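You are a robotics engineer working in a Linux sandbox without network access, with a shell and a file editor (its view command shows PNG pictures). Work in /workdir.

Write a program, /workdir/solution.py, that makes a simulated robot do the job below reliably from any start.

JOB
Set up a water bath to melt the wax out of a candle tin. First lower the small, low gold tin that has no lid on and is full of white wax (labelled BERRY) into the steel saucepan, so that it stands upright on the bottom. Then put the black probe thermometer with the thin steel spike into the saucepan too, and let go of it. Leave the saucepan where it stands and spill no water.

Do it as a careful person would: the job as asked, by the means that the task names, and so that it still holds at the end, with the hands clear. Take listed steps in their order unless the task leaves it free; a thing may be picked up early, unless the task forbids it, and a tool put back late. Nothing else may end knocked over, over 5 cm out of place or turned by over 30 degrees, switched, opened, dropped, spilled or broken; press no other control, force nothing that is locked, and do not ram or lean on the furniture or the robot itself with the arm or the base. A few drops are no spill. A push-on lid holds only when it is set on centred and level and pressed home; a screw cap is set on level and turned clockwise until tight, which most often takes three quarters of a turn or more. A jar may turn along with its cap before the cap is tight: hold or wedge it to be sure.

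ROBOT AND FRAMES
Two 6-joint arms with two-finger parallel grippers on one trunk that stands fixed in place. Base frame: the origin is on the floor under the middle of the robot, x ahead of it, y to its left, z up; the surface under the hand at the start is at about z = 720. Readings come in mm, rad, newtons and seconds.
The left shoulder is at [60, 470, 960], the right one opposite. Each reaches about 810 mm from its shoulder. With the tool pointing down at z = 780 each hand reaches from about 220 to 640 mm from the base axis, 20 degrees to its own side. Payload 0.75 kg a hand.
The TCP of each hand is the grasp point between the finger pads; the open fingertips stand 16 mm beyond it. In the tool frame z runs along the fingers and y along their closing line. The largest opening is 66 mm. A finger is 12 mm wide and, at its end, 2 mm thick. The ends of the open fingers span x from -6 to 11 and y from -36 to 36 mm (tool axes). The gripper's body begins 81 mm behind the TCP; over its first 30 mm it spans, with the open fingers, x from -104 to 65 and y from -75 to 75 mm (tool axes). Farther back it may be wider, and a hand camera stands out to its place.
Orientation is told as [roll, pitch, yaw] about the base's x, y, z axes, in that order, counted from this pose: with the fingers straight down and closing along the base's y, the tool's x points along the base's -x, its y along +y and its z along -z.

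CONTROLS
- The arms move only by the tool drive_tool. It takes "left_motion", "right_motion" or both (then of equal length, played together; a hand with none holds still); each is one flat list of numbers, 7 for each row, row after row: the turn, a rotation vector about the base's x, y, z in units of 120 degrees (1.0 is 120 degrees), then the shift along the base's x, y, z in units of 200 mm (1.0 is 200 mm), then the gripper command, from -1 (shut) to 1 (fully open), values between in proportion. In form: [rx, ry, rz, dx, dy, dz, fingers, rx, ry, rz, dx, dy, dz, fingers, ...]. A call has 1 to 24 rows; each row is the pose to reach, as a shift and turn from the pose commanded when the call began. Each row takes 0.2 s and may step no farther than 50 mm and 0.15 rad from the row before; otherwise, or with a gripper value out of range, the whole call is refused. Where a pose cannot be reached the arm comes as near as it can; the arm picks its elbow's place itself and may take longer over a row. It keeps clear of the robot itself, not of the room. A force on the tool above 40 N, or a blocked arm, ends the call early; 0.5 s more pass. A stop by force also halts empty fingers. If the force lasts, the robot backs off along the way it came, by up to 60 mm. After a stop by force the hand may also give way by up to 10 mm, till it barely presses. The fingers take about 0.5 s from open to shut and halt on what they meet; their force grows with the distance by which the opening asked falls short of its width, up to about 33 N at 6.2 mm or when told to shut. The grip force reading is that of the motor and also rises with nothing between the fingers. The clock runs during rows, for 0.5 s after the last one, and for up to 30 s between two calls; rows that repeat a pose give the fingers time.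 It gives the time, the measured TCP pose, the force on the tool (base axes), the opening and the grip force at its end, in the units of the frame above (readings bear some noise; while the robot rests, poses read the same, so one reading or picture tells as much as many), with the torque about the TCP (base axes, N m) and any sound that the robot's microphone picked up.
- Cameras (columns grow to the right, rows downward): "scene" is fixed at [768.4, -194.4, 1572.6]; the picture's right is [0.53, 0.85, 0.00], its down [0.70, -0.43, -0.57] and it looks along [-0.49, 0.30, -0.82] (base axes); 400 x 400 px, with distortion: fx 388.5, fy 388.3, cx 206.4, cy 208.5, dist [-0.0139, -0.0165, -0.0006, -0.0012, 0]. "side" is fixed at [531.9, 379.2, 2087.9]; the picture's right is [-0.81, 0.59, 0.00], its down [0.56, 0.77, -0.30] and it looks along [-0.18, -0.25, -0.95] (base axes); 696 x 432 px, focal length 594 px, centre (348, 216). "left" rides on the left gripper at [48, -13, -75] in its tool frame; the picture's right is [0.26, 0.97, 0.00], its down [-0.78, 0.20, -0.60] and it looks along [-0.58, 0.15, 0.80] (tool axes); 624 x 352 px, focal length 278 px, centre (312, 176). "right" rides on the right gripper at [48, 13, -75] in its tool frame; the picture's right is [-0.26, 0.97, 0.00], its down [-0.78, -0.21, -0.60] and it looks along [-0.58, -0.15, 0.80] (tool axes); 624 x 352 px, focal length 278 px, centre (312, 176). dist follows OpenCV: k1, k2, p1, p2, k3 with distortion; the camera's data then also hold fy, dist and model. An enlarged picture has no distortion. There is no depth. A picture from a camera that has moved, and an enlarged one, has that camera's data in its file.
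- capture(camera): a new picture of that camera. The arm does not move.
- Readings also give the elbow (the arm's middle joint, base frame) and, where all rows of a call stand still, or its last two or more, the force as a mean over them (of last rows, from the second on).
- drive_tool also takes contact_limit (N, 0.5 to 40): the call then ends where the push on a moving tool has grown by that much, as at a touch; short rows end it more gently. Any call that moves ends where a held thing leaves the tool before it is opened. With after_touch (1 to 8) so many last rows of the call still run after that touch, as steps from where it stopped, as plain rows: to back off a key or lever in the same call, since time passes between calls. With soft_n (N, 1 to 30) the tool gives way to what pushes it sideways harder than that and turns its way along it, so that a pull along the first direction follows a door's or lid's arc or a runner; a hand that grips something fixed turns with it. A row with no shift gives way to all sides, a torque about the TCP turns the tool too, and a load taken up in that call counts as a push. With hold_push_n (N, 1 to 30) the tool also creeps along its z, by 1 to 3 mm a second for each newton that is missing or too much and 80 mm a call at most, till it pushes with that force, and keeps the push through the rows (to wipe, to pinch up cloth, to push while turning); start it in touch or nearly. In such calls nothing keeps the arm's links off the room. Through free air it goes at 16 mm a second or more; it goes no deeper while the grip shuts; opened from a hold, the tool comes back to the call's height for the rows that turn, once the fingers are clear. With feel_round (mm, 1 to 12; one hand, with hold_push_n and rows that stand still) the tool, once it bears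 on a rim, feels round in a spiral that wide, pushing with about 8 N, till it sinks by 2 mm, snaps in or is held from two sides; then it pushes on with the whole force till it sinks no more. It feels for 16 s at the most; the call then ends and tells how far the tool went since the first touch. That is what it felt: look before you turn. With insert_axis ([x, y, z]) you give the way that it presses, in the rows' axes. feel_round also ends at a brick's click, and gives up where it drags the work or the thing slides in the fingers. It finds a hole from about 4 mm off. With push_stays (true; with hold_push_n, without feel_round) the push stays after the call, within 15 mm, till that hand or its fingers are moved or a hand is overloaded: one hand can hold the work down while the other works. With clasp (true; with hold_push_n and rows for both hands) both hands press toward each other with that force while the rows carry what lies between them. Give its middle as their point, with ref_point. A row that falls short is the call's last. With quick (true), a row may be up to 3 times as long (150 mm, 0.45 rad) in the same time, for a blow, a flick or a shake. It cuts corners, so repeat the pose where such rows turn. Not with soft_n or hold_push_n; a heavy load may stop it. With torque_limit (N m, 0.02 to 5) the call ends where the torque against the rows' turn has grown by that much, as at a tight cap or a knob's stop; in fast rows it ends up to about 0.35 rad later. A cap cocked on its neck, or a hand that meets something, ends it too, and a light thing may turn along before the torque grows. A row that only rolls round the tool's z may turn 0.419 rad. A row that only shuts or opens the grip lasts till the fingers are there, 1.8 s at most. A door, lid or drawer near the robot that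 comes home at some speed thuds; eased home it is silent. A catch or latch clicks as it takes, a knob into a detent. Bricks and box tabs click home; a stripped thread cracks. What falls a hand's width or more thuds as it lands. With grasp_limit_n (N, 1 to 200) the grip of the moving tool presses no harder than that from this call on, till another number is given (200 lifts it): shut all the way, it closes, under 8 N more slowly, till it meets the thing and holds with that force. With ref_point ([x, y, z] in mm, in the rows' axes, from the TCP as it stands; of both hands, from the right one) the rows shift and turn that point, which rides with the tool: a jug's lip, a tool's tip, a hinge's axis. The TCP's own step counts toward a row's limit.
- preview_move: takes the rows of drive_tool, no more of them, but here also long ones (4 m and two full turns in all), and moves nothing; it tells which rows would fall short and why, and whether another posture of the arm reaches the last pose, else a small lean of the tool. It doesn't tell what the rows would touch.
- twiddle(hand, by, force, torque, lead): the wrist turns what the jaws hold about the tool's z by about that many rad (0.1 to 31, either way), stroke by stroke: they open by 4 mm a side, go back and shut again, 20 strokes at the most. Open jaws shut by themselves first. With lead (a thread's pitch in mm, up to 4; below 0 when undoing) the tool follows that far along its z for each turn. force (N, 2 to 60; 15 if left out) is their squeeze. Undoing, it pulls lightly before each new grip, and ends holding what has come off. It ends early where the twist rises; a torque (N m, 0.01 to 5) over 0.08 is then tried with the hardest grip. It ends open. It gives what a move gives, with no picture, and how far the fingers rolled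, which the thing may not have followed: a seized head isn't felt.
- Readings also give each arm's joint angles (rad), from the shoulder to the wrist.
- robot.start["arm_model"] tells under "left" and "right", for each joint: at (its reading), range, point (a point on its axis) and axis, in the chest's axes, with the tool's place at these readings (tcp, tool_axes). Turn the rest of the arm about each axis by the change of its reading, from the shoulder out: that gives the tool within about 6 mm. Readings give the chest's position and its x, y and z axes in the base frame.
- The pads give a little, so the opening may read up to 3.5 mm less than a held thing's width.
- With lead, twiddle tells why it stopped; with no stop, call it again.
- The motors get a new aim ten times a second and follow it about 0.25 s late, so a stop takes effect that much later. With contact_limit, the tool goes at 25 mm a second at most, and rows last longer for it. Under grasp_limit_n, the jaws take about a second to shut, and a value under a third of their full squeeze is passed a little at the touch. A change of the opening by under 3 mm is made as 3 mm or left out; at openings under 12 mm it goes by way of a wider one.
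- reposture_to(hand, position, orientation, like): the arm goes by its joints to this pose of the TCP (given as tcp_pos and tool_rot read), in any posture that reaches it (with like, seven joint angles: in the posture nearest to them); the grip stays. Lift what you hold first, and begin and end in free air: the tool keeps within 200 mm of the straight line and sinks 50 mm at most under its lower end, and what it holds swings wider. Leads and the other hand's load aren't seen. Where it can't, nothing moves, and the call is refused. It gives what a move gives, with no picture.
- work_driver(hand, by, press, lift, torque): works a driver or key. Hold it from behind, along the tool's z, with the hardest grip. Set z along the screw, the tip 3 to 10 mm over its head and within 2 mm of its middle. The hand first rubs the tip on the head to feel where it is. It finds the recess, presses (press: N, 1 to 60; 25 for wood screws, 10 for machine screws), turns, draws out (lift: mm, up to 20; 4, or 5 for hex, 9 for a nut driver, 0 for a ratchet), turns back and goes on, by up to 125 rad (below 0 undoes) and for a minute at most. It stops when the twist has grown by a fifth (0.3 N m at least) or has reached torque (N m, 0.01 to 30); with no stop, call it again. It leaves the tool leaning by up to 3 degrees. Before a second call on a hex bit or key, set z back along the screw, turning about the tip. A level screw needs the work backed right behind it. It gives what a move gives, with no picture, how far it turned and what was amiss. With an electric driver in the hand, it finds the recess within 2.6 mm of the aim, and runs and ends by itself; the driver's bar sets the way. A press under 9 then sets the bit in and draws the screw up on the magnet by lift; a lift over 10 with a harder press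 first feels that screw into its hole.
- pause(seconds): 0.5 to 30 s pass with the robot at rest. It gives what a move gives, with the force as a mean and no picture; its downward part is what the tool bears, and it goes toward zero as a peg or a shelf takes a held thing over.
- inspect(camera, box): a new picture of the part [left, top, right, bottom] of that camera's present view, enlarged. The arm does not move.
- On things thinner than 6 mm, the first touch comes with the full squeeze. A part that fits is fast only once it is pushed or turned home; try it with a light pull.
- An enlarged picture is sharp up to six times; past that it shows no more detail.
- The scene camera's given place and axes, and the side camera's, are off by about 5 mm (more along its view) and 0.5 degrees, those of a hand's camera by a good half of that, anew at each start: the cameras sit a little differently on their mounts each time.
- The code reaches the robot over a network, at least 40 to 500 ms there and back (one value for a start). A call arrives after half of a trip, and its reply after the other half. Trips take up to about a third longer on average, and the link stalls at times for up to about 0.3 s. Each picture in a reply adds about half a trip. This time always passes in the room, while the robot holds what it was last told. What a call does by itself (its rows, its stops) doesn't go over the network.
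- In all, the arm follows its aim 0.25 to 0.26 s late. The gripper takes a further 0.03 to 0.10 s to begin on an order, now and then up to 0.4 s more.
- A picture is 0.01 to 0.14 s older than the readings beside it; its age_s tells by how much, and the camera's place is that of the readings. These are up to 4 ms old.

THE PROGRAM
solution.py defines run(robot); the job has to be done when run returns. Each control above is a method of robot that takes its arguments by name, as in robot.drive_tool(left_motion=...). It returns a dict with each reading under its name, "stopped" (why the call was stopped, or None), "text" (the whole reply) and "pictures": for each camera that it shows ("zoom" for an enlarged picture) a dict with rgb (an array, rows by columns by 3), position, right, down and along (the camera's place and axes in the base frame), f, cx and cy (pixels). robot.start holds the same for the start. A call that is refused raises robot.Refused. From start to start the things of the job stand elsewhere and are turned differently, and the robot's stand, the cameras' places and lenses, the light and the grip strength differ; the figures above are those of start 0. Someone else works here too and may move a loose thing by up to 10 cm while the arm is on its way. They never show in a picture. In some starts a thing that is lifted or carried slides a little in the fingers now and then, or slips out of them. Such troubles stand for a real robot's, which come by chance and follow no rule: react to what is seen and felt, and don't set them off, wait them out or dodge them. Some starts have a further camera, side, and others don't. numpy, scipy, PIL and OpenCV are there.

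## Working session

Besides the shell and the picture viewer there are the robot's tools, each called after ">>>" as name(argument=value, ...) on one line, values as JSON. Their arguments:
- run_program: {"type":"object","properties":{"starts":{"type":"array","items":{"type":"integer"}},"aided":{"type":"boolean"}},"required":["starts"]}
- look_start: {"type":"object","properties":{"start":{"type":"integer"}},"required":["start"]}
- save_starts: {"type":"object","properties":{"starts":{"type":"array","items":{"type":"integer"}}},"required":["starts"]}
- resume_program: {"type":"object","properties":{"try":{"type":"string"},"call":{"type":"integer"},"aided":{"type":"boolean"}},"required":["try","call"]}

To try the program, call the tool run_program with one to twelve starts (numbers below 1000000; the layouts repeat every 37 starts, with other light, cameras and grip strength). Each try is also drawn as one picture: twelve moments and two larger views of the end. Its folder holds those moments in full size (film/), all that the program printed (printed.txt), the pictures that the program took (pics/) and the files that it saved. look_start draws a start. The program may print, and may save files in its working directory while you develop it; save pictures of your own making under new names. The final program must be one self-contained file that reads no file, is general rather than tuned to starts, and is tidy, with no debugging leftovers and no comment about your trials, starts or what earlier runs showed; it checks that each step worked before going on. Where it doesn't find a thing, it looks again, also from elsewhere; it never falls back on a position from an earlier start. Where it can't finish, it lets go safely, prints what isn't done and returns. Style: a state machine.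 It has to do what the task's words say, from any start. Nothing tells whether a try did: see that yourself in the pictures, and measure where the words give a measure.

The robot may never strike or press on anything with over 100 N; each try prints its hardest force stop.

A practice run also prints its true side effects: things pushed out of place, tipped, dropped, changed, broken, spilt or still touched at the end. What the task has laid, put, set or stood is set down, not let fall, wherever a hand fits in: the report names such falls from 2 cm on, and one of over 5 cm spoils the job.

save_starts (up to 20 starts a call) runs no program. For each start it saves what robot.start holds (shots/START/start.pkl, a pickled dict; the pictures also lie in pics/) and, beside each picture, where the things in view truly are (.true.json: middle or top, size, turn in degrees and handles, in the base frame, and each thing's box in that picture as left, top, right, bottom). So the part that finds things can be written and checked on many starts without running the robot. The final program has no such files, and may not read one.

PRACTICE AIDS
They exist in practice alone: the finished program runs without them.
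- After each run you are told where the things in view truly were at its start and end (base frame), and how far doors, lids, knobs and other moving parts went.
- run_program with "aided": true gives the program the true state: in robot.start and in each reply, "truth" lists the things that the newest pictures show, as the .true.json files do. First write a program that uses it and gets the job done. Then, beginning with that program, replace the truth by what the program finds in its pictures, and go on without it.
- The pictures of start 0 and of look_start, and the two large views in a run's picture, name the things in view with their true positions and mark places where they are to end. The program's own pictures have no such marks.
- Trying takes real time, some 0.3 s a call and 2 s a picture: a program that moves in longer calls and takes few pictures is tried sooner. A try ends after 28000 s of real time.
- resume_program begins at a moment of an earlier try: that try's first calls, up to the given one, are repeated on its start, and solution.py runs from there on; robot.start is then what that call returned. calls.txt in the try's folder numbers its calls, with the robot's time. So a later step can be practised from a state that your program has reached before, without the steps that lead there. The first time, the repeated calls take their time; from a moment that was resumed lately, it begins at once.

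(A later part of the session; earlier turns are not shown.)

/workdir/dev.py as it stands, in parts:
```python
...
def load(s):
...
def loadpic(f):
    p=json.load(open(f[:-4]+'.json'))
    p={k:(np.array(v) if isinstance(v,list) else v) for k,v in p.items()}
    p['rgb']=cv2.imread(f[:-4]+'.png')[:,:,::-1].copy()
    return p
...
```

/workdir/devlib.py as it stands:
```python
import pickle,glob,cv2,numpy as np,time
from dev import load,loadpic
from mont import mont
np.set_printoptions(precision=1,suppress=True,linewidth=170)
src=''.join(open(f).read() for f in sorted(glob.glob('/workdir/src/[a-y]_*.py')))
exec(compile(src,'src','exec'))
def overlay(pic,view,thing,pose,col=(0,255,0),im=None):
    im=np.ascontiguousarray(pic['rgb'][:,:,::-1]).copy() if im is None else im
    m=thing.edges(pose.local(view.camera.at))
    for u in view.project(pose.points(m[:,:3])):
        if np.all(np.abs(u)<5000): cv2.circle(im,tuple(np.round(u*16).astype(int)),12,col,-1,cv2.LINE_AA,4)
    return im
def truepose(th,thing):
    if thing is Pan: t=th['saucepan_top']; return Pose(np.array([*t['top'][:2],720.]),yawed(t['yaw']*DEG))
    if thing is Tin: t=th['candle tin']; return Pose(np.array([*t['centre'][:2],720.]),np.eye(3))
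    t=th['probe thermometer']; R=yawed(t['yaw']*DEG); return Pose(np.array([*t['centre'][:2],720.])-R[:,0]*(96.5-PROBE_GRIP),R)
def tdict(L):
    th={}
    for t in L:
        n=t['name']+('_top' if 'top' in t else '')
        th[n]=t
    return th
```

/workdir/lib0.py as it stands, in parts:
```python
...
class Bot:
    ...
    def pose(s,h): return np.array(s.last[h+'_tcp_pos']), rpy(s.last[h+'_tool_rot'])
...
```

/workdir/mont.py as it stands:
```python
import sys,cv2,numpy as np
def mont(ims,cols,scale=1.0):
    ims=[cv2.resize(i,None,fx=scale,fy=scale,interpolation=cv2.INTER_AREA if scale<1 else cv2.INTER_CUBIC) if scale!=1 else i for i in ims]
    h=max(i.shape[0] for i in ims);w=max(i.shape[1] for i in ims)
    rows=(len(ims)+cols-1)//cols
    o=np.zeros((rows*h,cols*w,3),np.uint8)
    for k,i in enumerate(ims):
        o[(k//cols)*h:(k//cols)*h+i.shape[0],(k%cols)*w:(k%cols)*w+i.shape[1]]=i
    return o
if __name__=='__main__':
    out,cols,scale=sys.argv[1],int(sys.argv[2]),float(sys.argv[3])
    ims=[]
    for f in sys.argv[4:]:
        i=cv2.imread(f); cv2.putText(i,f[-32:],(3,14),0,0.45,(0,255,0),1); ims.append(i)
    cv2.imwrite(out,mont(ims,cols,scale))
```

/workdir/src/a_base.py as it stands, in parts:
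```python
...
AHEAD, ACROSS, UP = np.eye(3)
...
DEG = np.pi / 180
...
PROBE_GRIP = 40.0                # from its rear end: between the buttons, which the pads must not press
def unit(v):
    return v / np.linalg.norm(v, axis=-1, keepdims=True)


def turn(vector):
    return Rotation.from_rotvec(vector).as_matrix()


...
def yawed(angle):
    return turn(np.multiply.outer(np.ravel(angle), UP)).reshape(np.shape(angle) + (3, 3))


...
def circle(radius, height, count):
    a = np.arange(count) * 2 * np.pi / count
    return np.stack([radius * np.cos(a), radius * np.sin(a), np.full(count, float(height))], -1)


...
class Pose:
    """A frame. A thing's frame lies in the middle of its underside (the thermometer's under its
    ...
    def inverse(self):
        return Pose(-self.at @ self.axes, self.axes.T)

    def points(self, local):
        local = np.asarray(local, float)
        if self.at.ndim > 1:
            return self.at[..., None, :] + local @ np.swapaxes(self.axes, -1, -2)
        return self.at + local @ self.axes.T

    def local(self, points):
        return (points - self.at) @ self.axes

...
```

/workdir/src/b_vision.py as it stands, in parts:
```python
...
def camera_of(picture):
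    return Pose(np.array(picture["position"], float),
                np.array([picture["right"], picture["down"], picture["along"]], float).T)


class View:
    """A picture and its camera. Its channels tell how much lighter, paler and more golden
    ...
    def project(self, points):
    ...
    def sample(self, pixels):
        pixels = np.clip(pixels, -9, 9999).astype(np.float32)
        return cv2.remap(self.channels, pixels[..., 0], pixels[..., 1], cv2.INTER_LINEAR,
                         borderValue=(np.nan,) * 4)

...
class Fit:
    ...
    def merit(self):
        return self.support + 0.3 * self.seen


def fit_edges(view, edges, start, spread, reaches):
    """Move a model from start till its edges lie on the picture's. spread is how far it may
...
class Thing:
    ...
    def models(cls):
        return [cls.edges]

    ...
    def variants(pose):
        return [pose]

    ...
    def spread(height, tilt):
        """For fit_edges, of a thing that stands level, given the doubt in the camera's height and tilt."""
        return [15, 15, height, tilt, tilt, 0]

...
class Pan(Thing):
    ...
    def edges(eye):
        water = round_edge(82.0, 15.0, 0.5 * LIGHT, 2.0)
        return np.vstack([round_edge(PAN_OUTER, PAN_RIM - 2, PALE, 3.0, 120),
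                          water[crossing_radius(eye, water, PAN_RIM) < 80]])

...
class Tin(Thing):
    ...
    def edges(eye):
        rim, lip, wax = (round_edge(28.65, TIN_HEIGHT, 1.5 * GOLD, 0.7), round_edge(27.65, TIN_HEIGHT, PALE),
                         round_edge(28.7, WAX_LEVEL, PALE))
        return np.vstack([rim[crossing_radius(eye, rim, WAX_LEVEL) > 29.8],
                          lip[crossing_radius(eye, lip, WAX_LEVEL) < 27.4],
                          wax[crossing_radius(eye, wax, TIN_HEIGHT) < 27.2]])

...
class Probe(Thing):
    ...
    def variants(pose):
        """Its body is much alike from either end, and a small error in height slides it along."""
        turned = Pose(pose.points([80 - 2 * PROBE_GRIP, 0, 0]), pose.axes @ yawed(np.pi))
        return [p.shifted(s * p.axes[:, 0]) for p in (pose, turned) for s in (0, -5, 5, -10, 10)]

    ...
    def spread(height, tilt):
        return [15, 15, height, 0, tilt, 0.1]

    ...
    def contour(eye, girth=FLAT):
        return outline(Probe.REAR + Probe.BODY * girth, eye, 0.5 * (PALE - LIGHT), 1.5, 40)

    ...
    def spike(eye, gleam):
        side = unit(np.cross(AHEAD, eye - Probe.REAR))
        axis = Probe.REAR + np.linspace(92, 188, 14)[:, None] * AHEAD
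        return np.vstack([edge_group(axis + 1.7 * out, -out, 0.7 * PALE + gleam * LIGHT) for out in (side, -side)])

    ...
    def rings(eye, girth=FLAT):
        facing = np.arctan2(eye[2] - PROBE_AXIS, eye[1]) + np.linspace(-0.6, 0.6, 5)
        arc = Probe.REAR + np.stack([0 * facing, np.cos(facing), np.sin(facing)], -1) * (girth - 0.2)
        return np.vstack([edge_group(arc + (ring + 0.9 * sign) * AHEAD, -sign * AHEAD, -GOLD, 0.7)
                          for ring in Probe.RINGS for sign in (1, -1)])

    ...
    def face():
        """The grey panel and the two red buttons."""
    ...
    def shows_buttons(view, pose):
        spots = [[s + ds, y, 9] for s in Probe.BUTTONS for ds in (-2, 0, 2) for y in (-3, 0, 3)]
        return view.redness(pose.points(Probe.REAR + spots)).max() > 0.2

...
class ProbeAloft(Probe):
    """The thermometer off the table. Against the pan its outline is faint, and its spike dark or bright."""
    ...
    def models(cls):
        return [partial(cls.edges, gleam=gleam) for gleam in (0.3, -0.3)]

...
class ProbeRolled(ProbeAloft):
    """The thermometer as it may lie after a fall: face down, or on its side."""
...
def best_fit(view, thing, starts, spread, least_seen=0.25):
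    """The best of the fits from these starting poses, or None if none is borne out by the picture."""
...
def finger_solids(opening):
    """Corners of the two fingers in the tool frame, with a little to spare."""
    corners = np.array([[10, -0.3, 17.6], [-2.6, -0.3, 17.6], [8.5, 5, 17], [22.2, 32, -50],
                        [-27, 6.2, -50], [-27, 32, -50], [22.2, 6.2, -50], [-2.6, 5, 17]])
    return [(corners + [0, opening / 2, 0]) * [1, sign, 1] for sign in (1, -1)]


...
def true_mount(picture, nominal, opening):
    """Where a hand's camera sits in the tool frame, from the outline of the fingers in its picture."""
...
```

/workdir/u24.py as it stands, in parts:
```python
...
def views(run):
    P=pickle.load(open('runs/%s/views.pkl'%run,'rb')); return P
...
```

View /workdir/v/m1.png

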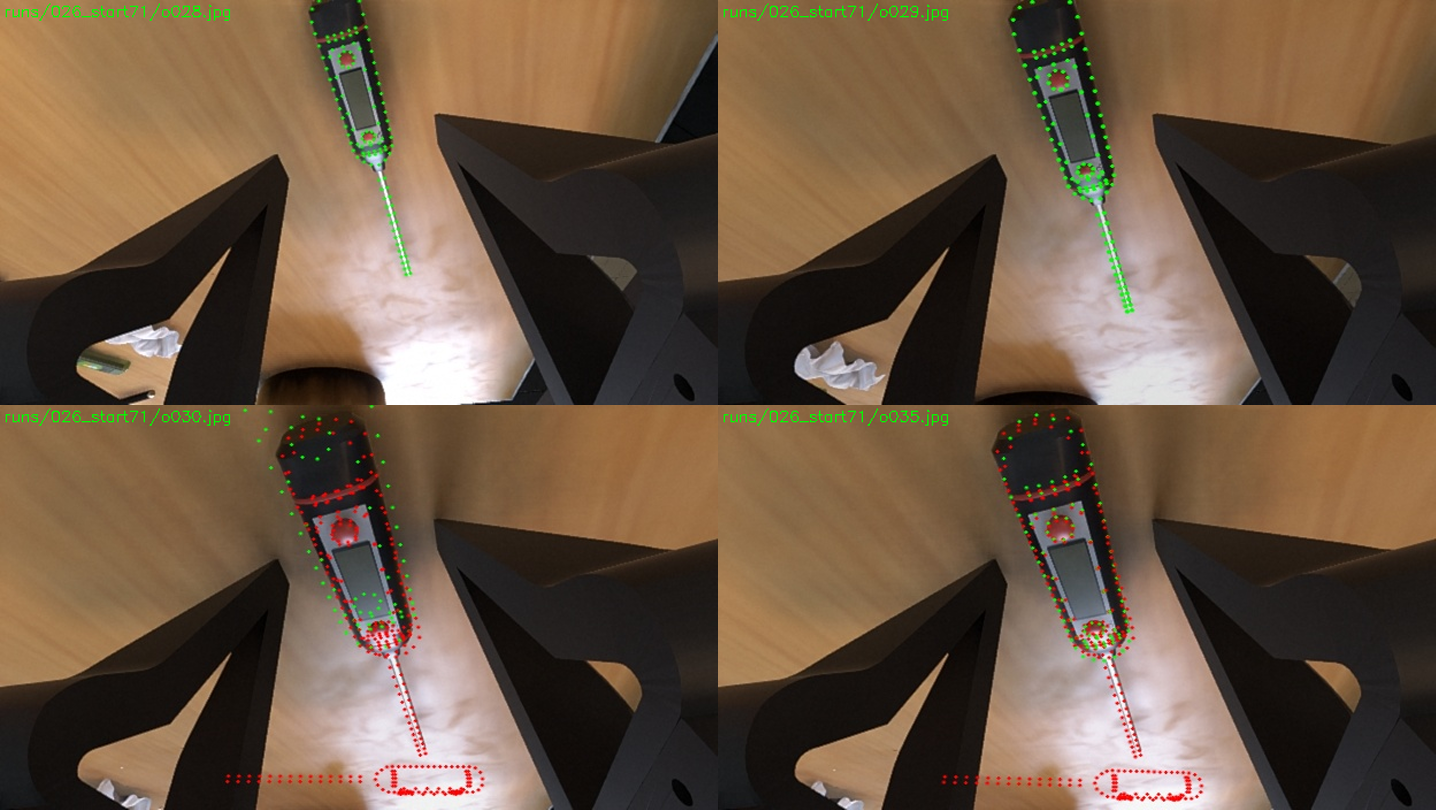

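```bash
cd /workdir && awk '$4!="drive_tool"{printf "%s:%s:%s ", $1,$2,substr($4,1,3)}' runs/025_start67/calls.txt; echo; ls runs/025_start67/pics | grep png | tr '\n' ' ' | sed 's/.png//g'; echo; echo; awk '$4!="drive_tool"{printf "%s:%s:%s ", $1,$2,substr($4,1,3)}' runs/025_start73/calls.txt; echo; ls runs/025_start73/pics | grep png | tr '\n' ' '| sed 's/.png//g'; cat runs/025_start67/pics/$(ls runs/025_start67/pics | grep json | tail -1)
```

```text
1:0.1:cap 2:0.3:ins 3:0.4:ins 4:1.9:ins 5:2.6:cap 9:9.3:cap 12:11.7:cap 14:12.8:cap 17:14.7:cap 20:16.5:cap 24:20.6:cap 26:22.8:cap 31:29.9:cap 32:30.1:ins 33:30.2:cap 36:35.9:cap 38:37.7:cap 40:39.0:cap 43:40.9:cap 48:44.2:cap 52:47.8:cap 54:50.4:cap 59:57.8:cap 60:57.9:ins 61:58.0:cap 63:60.8:cap 66:64.7:cap 68:66.2:cap 70:67.4:cap 72:68.5:cap 75:70.3:cap 79:74.0:cap 82:77.0:cap 86:81.6:cap 100:94.5:cap 104:104.3:cap 107:108.3:cap 110:110.3:cap 116:115.3:cap 120:119.8:cap 124:126.5:cap 126:127.7:cap 134:135.1:cap 139:147.6:cap 142:150.9:cap 145:153.1:cap 152:157.9:cap 156:162.6:cap 159:165.8:cap 164:170.7:cap 172:179.2:cap 175:183.2:cap 178:189.5:cap 180:193.4:cap 181:194.9:ins 182:195.9:ins 183:196.9:ins 184:198.1:ins 185:199.2:ins 186:200.3:cap 187:201.8:ins 188:202.9:ins 189:204.0:ins 190:205.0:ins 191:206.0:ins 193:209.1:cap 196:214.1:cap 198:218.9:cap 201:223.9:cap 205:232.3:cap 208:237.4:cap 210:242.0:cap 213:247.0:cap 215:250.8:cap 216:251.6:cap 219:256.2:cap 222:262.5:cap 224:266.5:cap 225:268.0:ins 226:269.0:ins 227:270.1:ins 228:271.2:ins 229:272.2:ins 230:273.3:cap 231:274.9:ins 232:276.1:ins 233:277.2:ins 234:278.3:ins 235:279.3:ins 237:282.4:cap 240:287.6:cap 243:293.1:cap 246:298.5:cap 250:306.7:cap 253:311.8:cap 255:316.2:cap 258:321.2:cap 261:325.7:cap 262:326.4:cap 265:331.0:cap 268:337.4:cap 270:341.4:cap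 271:342.9:ins 272:343.9:ins 273:345.0:ins 274:346.0:ins 275:347.1:ins 276:348.1:cap 277:349.7:ins 278:350.7:ins 279:351.8:ins 280:352.9:ins 281:354.0:ins 
000_left 000_right 000_scene 000_side 001_scene 002_zoom 003_zoom 004_zoom 005_side 010_right 014_right 016_right 019_right 022_right 027_right 029_right 036_scene 037_zoom 038_side 042_right 044_right 046_right 049_right 055_right 060_right 062_right 068_scene 069_zoom 070_side 072_left 076_left 078_left 080_left 082_left 086_left 090_left 094_left 099_left 115_left 120_right 124_right 127_right 134_right 139_right 144_right 146_right 155_right 161_left 165_left 168_left 175_left 180_left 183_left 189_left 198_left 201_left 205_left 207_scene 208_zoom 209_zoom 210_zoom 211_zoom 212_zoom 213_side 214_zoom 215_zoom 216_zoom 218_zoom 219_zoom 221_right 224_right 227_right 230_right 235_left 238_left 240_left 244_left 246_left 247_left 250_left 254_left 256_scene 257_zoom 258_zoom 259_zoom 260_zoom 261_zoom 262_side 263_zoom 264_zoom 265_zoom 266_zoom 267_zoom 270_right 273_right 276_right 280_right 284_left 287_left 290_left 293_left 296_left 297_left 300_left 304_left 306_scene 307_zoom 308_zoom 309_zoom 310_zoom 311_zoom 312_side 313_zoom 314_zoom 315_zoom 316_zoom 317_zoom 

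1:0.1:cap 2:0.4:ins 3:0.7:ins 4:2.2:ins 5:2.9:cap 10:9.7:cap 12:11.3:cap 14:12.6:cap 16:13.8:cap 19:15.8:cap 23:19.7:cap 27:24.2:cap 30:27.0:cap 39:35.4:cap 44:43.1:cap 49:52.3:cap 51:53.9:cap 55:57.5:cap 64:70.4:cap 67:73.2:cap 70:75.4:cap 72:76.6:cap 76:79.5:cap 81:87.0:cap 82:87.3:ins 83:87.5:ins 84:87.6:ins 85:87.8:ins 86:88.0:ins 87:88.2:cap 90:92.7:cap 92:94.3:cap 95:96.8:cap 98:98.8:cap 103:106.4:cap 104:106.6:ins 105:106.8:ins 106:107.0:ins 107:107.2:ins 108:107.3:cap 109:107.6:ins 110:107.8:ins 111:107.9:ins 112:108.1:ins 114:110.3:cap 117:113.1:cap 119:115.5:cap 122:118.3:cap 126:124.5:cap 129:127.4:cap 131:129.7:cap 134:132.5:cap 137:135.5:cap 139:138.2:cap 142:143.4:cap 144:146.2:cap 145:146.4:ins 146:146.6:ins 147:146.8:ins 148:147.0:ins 149:147.2:cap 150:147.4:ins 151:147.6:ins 152:147.8:ins 153:148.0:ins 154:148.2:ins 157:151.2:cap 160:154.1:cap 162:156.3:cap 165:159.2:cap 169:165.1:cap 172:168.0:cap 175:171.0:cap 178:173.8:cap 181:176.7:cap 183:179.3:cap 185:183.6:cap 187:186.2:cap 188:186.4:ins 189:186.6:ins 190:186.8:ins 191:187.0:ins 192:187.1:cap 193:187.4:ins 194:187.6:ins 195:187.8:ins 196:188.0:ins 197:188.2:ins 
000_left 000_right 000_scene 000_side 001_scene 002_zoom 003_zoom 004_zoom 005_side 011_right 014_right 016_right 018_right 021_right 026_right 031_right 034_right 045_right 051_left 057_left 060_left 064_left 075_left 079_left 082_left 084_left 089_left 095_scene 096_zoom 097_zoom 098_zoom 099_zoom 100_zoom 101_side 105_left 107_left 110_left 114_left 120_scene 121_zoom 122_zoom 123_zoom 124_zoom 125_side 126_zoom 127_zoom 128_zoom 129_zoom 131_right 135_right 137_right 141_right 145_left 149_left 151_left 155_left 158_left 160_left 164_left 166_scene 167_zoom 168_zoom 169_zoom 170_zoom 171_side 172_zoom 173_zoom 174_zoom 175_zoom 176_zoom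 179_right 183_right 185_right 188_right 193_left 196_left 199_left 203_left 206_left 208_left 211_left 213_scene 214_zoom 215_zoom 216_zoom 217_zoom 218_side 219_zoom 220_zoom 221_zoom 222_zoom 223_zoom {"position": [610.9, -57.5, 1694.0], "right": [0.3504, 0.9366, 0.0], "down": [0.8661, -0.324, -0.3807], "along": [-0.3566, 0.1334, -0.9247], "f": 1409.3, "cx": 1066.2, "cy": 119.5, "age_s": 0.076}
```

```bash
cd /workdir/runs/025_start67/pics && python3 /workdir/mont.py /workdir/v/m1.png 3 0.8 180_left.png 183_left.png 189_left.png 198_left.png 201_left.png 205_left.png 247_left.png 250_left.png 254_left.png; cd ../../025_start73/pics && python3 /workdir/mont.py /workdir/v/m2.png 3 0.8 057_left.png 060_left.png 064_left.png 075_left.png 079_left.png 082_left.png 084_left.png 089_left.png 105_left.png 107_left.png 110_left.png 114_left.png
```

```text
(no output)
```

View /workdir/v/m1.png

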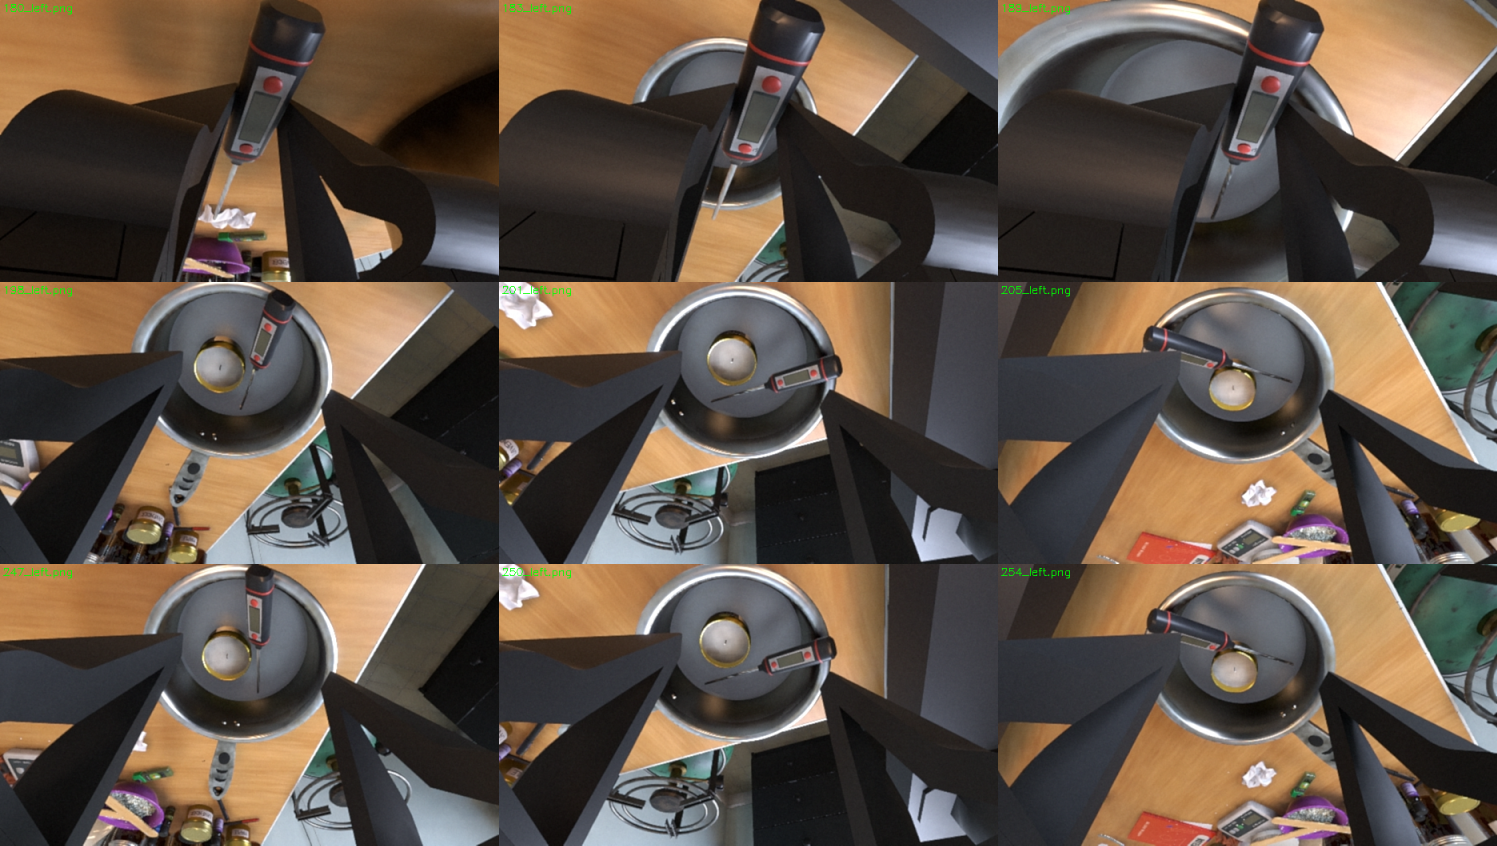

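View /workdir/v/m2.png

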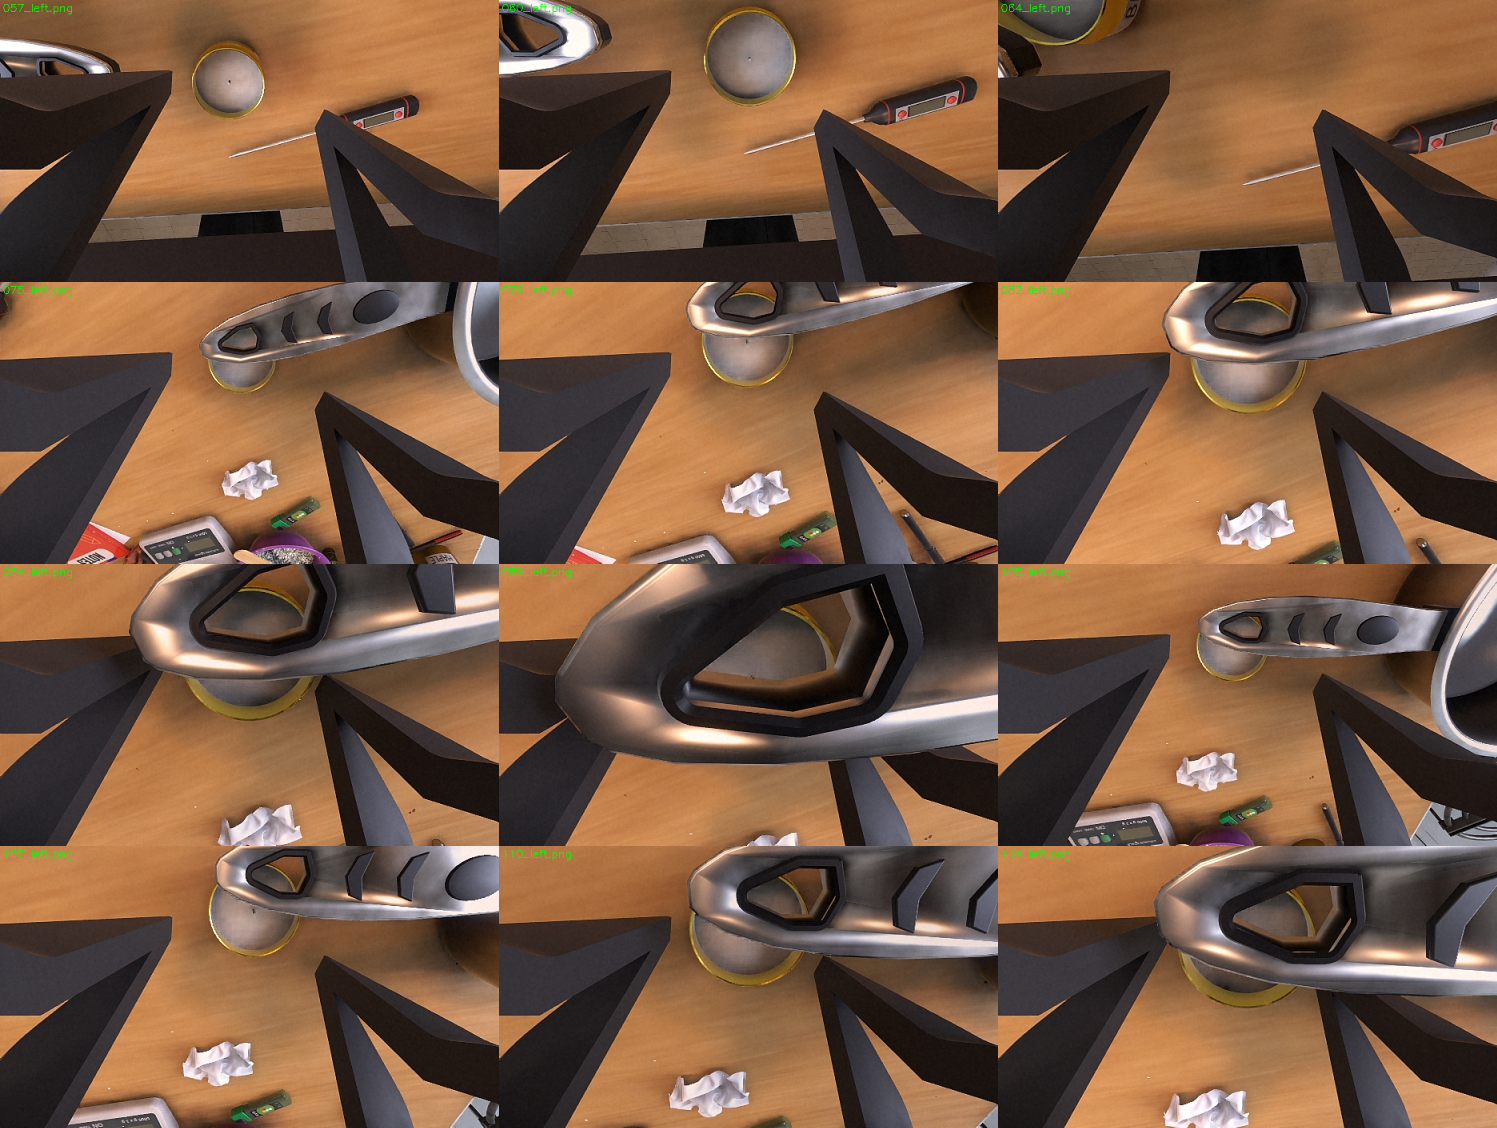

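```bash
cd /workdir && cat dev.py | head -30; cat u31.py; cat runs/025_start67/pics/198_left.json; ls runs | awk -F_ '{print $1}' | sort | uniq -c | tr '\n' ' '; nproc; du -sh runs
```

```text
import pickle,json,glob,sys,cv2
import numpy as np
def load(s):
    d=pickle.load(open(f'shots/{s}/start.pkl','rb'))
    th={}
    for c in d['pictures']:
        for t in json.load(open(f'shots/{s}/pics/000_{c}.true.json'))['things']:
            n=t['name']+('_top' if 'top' in t else '')
            if n=='tin lid' and t['size'][0]!=60: n='lid2'
            th[n]=t
    return d,th
def loadpic(f):
    p=json.load(open(f[:-4]+'.json'))
    p={k:(np.array(v) if isinstance(v,list) else v) for k,v in p.items()}
    p['rgb']=cv2.imread(f[:-4]+'.png')[:,:,::-1].copy()
    return p
def proj(p,X):
    X=np.asarray(X,float)-p['position']
    x=X@p['right']/(X@p['along']); y=X@p['down']/(X@p['along'])
    if 'dist' in p:
        k1,k2,p1,p2,k3=p['dist']; r2=x*x+y*y; g=1+k1*r2+k2*r2*r2+k3*r2**3
        x,y=x*g+2*p1*x*y+p2*(r2+2*x*x), y*g+p1*(r2+2*y*y)+2*p2*x*y
    return np.stack([p['f']*x+p['cx'],p.get('fy',p['f'])*y+p['cy']],-1)
def circ(c,r,z,n=90):
    a=np.linspace(0,2*np.pi,n)
    return np.stack([c[0]+r*np.cos(a),c[1]+r*np.sin(a),np.full(n,z)],-1)
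def draw(im,uv,col=(0,255,0),k=1):
    cv2.polylines(im,[np.round((uv*k-0.5)*16).astype(np.int32)],False,col,1,cv2.LINE_AA,4)
from devlib import *
import sys
def getview(P,n):
    pic,at,ax,hid=P['views'][n-1]; return View(pic,Pose(at,ax),hid),pic
run=sys.argv[1]; lo,hi=int(sys.argv[2]),int(sys.argv[3])
P=pickle.load(open('runs/%s/views.pkl'%run,'rb')); done=set(); ims=[]
for n,name,starts,spread,g,ok in P['calls']:
    if not(lo<=n<=hi) or n in done or not name.startswith('Probe') or not ok: continue
    done.add(n); v,pic=getview(P,n); s=Pose(*g)
    # bring start to the table along the line of sight
    if abs(s.axes[2,0])<0.25 and s.at[2]<735:
        d=s.points([0,0,8.5])-v.camera.at; t=(729-v.camera.at[2])/d[2]; s=s.shifted(d*(t-1))
    out=[]; best=None
    for nm,T,models in (('up',Probe,[Probe.edges]),('down',ProbeRolled,[partial(ProbeRolled.edges,gleam=k) for k in (.3,-.3)]),('side',ProbeRolled,[partial(ProbeRolled.edges,gleam=k,girth=Probe.ON_SIDE) for k in (.3,-.3)])):
        fs=[(fit_edges(v,e,st,spread,T.reaches),e) for e in models for st in Probe.variants(s)[:3]]
        f,e=max(fs,key=lambda x:x[0].merit()); out.append('%s %.2f/%.2f z%.0f %s%s'%(nm,f.support,f.seen,f.pose.at[2],'ok' if T.plausible(v,f) else '--','B' if Probe.shows_buttons(v,f.pose) else ' '))
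        if nm=='side':
            im=np.ascontiguousarray(pic['rgb'][:,:,::-1]).copy(); m=e(f.pose.local(v.camera.at))
            for u in v.project(f.pose.points(m[:,:3])): cv2.circle(im,tuple(np.round(u*16).astype(int)),10,(0,255,0),-1,cv2.LINE_AA,4)
            ims.append(im[:260,200:440])
    print(n,'h%.0f'%(v.camera.at[2]-720),' | '.join(out))
cv2.imwrite('v/m1.png',mont(ims[:8],4,1.6))
{"position": [229.2, 152.7, 996.4], "right": [-0.4917, 0.8707, -0.01], "down": [0.6638, 0.3823, 0.6427], "along": [0.5635, 0.3095, -0.766], "f": 277.8, "cx": 312.0, "cy": 176.0, "age_s": 0.077}      1 003       2 004       8 005       1 006       6 007      10 008       6 009       6 010       3 011      12 012      10 013       1 014      12 015      12 016      10 017      12 018      12 019      10 020       2 021       1 022       1 023       1 024      10 025       3 026 2
8.1G	runs
```

```bash
cd /workdir && cat >> devlib.py <<'EOF'
def getview(P,n):
    pic,at,ax,hid=P['views'][n-1]; return View(pic,Pose(at,ax),hid),pic
def rawview(run,name,opening=66.0):
    """hand picture of a clean run, with the mount calibrated; tilt is not corrected"""
    side=name.split('_')[1]; pic=loadpic('/workdir/runs/%s/pics/%s.png'%(run,name)); sg=1 if side=='right' else -1
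    nom=Pose(np.array([48,13*sg,-75.]),np.array([[-0.26*sg,0.97,0],[-0.78,-0.205*sg,-0.6],[-0.58,-0.15*sg,0.8]]).T); u,_,vt=np.linalg.svd(nom.axes); nom.axes=u@vt
    m=true_mount(loadpic('/workdir/runs/%s/pics/000_%s.png'%(run,side)),nom,66.0)
    tool=camera_of(pic)@nom.inverse()
    return View(pic,tool@m,[tool.points(s) for s in finger_solids(opening)]),pic,tool,m
def level(view,tool,m,fit):
    e=np.cross(UP,fit.pose.axes[:,2]); t=Pose(tool.at,turn(-e)@tool.axes); view.camera=t@m
    return Pose(tool.at+turn(-e)@(fit.pose.at-tool.at),np.eye(3))
EOF
cat > u34.py <<'EOF'
from devlib import *
import time
def rolled(edges,angle):
    frame = Pose(Probe.REAR, turn(angle*AHEAD)) @ Pose(-Probe.REAR, np.eye(3))
    def model(eye):
        e = edges(frame.local(eye))
        return np.hstack([frame.points(e[:, :3]), e[:, 3:6] @ frame.axes.T, e[:, 6:]])
    return model
ims=[]
for name in '198_left 201_left 205_left 247_left 250_left 254_left 297_left'.split():
    v,pic,tool,m=rawview('025_start67',name)
    f=best_fit(v,Pan,[Pose(np.array([341,191,720.]),np.eye(3))],Pan.spread(10,.06)); pan=level(v,tool,m,f)
    ax=yawed(14*DEG)@turn(31*DEG*ACROSS); g=Pose(np.array([328,208,774.])+pan.at-[341,191,720]-ax@[96.5-PROBE_GRIP,0,8.5],ax)
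    out=[];best=None
    for roll in (-90,-60,-40,-20,0,20,40,60,90):
        t=time.time(); fs=[(fit_edges(v,e,s,[6,6,5,0,.05,.08],Probe.reaches),e) for e in [rolled(x,roll*DEG) for x in ProbeAloft.models()] for s in ProbeAloft.variants(g)]; t=time.time()-t
        f,e=max(fs,key=lambda x:x[0].merit()); out.append('%d:%.2f'%(roll,f.support))
        if best is None or f.merit()>best[0].merit(): best=f,e
    f2=max([fit_edges(v,e,s,[6,6,5,0,.05,.08],Probe.reaches) for e in ProbeRolled.models() for s in ProbeAloft.variants(g)],key=Fit.merit)
    print(name,pan.at,*out,'| rolled %.2f'%f2.support,Probe.shows_buttons(v,f2.pose),'t/fit %.3f'%(t/10))
    f,e=best; im=np.ascontiguousarray(pic['rgb'][:,:,::-1]).copy()
    for u in v.project(f.pose.points(e(f.pose.local(v.camera.at))[:,:3])): cv2.circle(im,tuple(np.round(u*16).astype(int)),6,(0,255,0),-1,cv2.LINE_AA,4)
    ims.append(im[:220,160:440])
cv2.imwrite('v/m1.png',mont(ims[:3],3,1.8))
EOF
python3 u34.py
```

```text
198_left [343.7 192.3 723.3] -90:0.25 -60:0.25 -40:0.25 -20:0.42 0:0.49 20:0.63 40:0.44 60:0.26 90:0.22 | rolled 0.56 True t/fit 0.007
201_left [339.7 192.4 721.3] -90:0.32 -60:0.28 -40:0.28 -20:0.34 0:0.48 20:0.59 40:0.60 60:0.47 90:0.29 | rolled 0.55 True t/fit 0.008
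205_left [346.6 194.6 721.7] -90:0.24 -60:0.27 -40:0.31 -20:0.33 0:0.36 20:0.45 40:0.47 60:0.41 90:0.37 | rolled 0.57 True t/fit 0.008
247_left [344.4 193.4 723.1] -90:0.20 -60:0.24 -40:0.27 -20:0.41 0:0.43 20:0.53 40:0.39 60:0.25 90:0.23 | rolled 0.51 True t/fit 0.008
250_left [339.6 191.5 720.7] -90:0.28 -60:0.27 -40:0.25 -20:0.32 0:0.47 20:0.58 40:0.58 60:0.46 90:0.29 | rolled 0.53 True t/fit 0.008
254_left [346.3 194.9 721.1] -90:0.28 -60:0.25 -40:0.37 -20:0.33 0:0.36 20:0.46 40:0.47 60:0.38 90:0.36 | rolled 0.52 True t/fit 0.008
297_left [344.6 193.7 722.9] -90:0.25 -60:0.27 -40:0.31 -20:0.37 0:0.45 20:0.59 40:0.43 60:0.32 90:0.24 | rolled 0.60 True t/fit 0.008
```

View /workdir/v/m1.png

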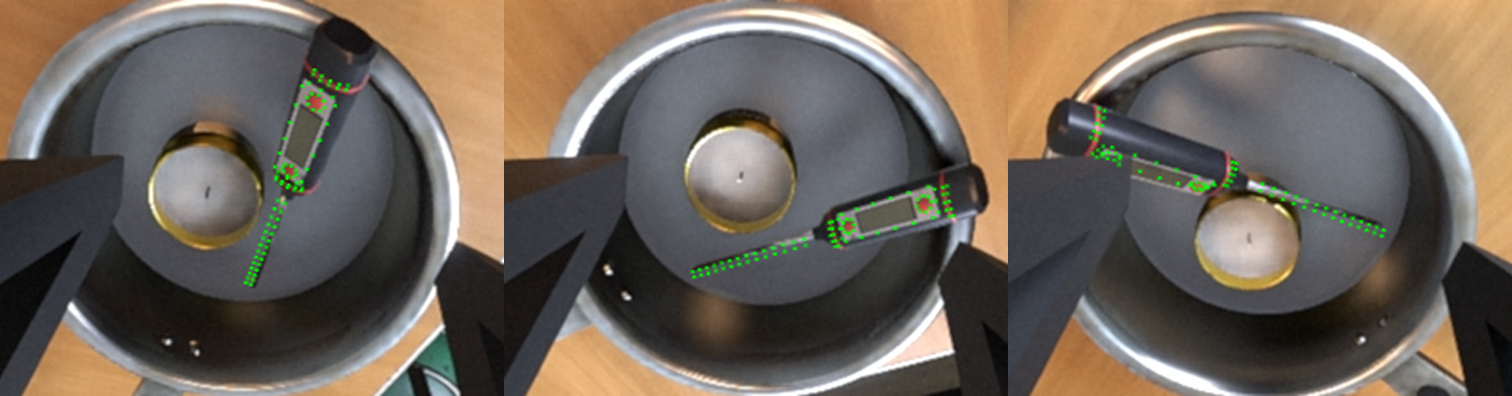

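```bash
cd /workdir && cat > u35.py <<'EOF'
from devlib import *
P=pickle.load(open('runs/026_start71/views.pkl','rb'))
ims=[]
for n in (27,28,29,30,35):
    v,pic=getview(P,n); c=[c for c in P['calls'] if c[0]==n]
    s=Pose(np.array([317.8,-120,715.8]),yawed(100*DEG)); out=[]
    f=fit_edges(v,Probe.edges,s,Probe.spread(10,0),Probe.reaches)
    for gl in (.3,0,-.3,-.6):
        e=lambda eye:np.vstack([Probe.contour(eye), Probe.spike(eye, gl), Probe.rings(eye), Probe.face()])
        g=fit_edges(v,e,s,Probe.spread(10,0),Probe.reaches); out.append('%.1f:%.2f'%(gl,g.support))
    print(n,*out)
    if n in (29,30):
        eye=f.pose.local(v.camera.at); side=unit(np.cross(AHEAD, eye - Probe.REAR))
        for a in (95,130,180):
            pts=f.pose.points(Probe.REAR+a*AHEAD+np.arange(-5,5.1,1)[:,None]*side); ch=v.sample(v.project(pts)[None])[0]
            print('  ',a,'L',np.round(ch[:,0]*100).astype(int),'P',np.round(ch[:,1]*100).astype(int))
    ims.append(np.ascontiguousarray(pic['rgb'][120:340,270:420,::-1]))
cv2.imwrite('v/m1.png',mont(ims[1:4],3,3))
EOF
python3 u35.py
```

```text
27 0.3:0.95 0.0:0.93 -0.3:0.80 -0.6:0.85
28 0.3:0.93 0.0:0.86 -0.3:0.78 -0.6:0.79
29 0.3:0.75 0.0:0.73 -0.3:0.70 -0.6:0.75
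   95 L [24 23 22 12 50 68 40 34 33 31 31] P [36 36 36 43 58 60 55 47 44 44 42]
   130 L [46 45 40 26 56 67 51 56 58 57 57] P [52 52 51 53 58 59 57 56 56 56 56]
   180 L [62 63 51 38 60 64 51 53 55 57 60] P [54 54 53 54 57 56 53 50 50 51 52]
30 0.3:0.62 0.0:0.56 -0.3:0.62 -0.6:0.66
   95 L [46 45 42 26 70 74 54 65 62 62 61] P [45 45 44 50 58 58 58 59 59 58 57]
   130 L [62 62 50 36 76 72 71 76 75 75 75] P [56 55 54 54 57 58 59 59 59 59 58]
   180 L [77 77 68 65 78 76 77 78 78 78 78] P [57 57 57 57 57 57 57 56 56 57 56]
35 0.3:0.64 0.0:0.58 -0.3:0.62 -0.6:0.67
```

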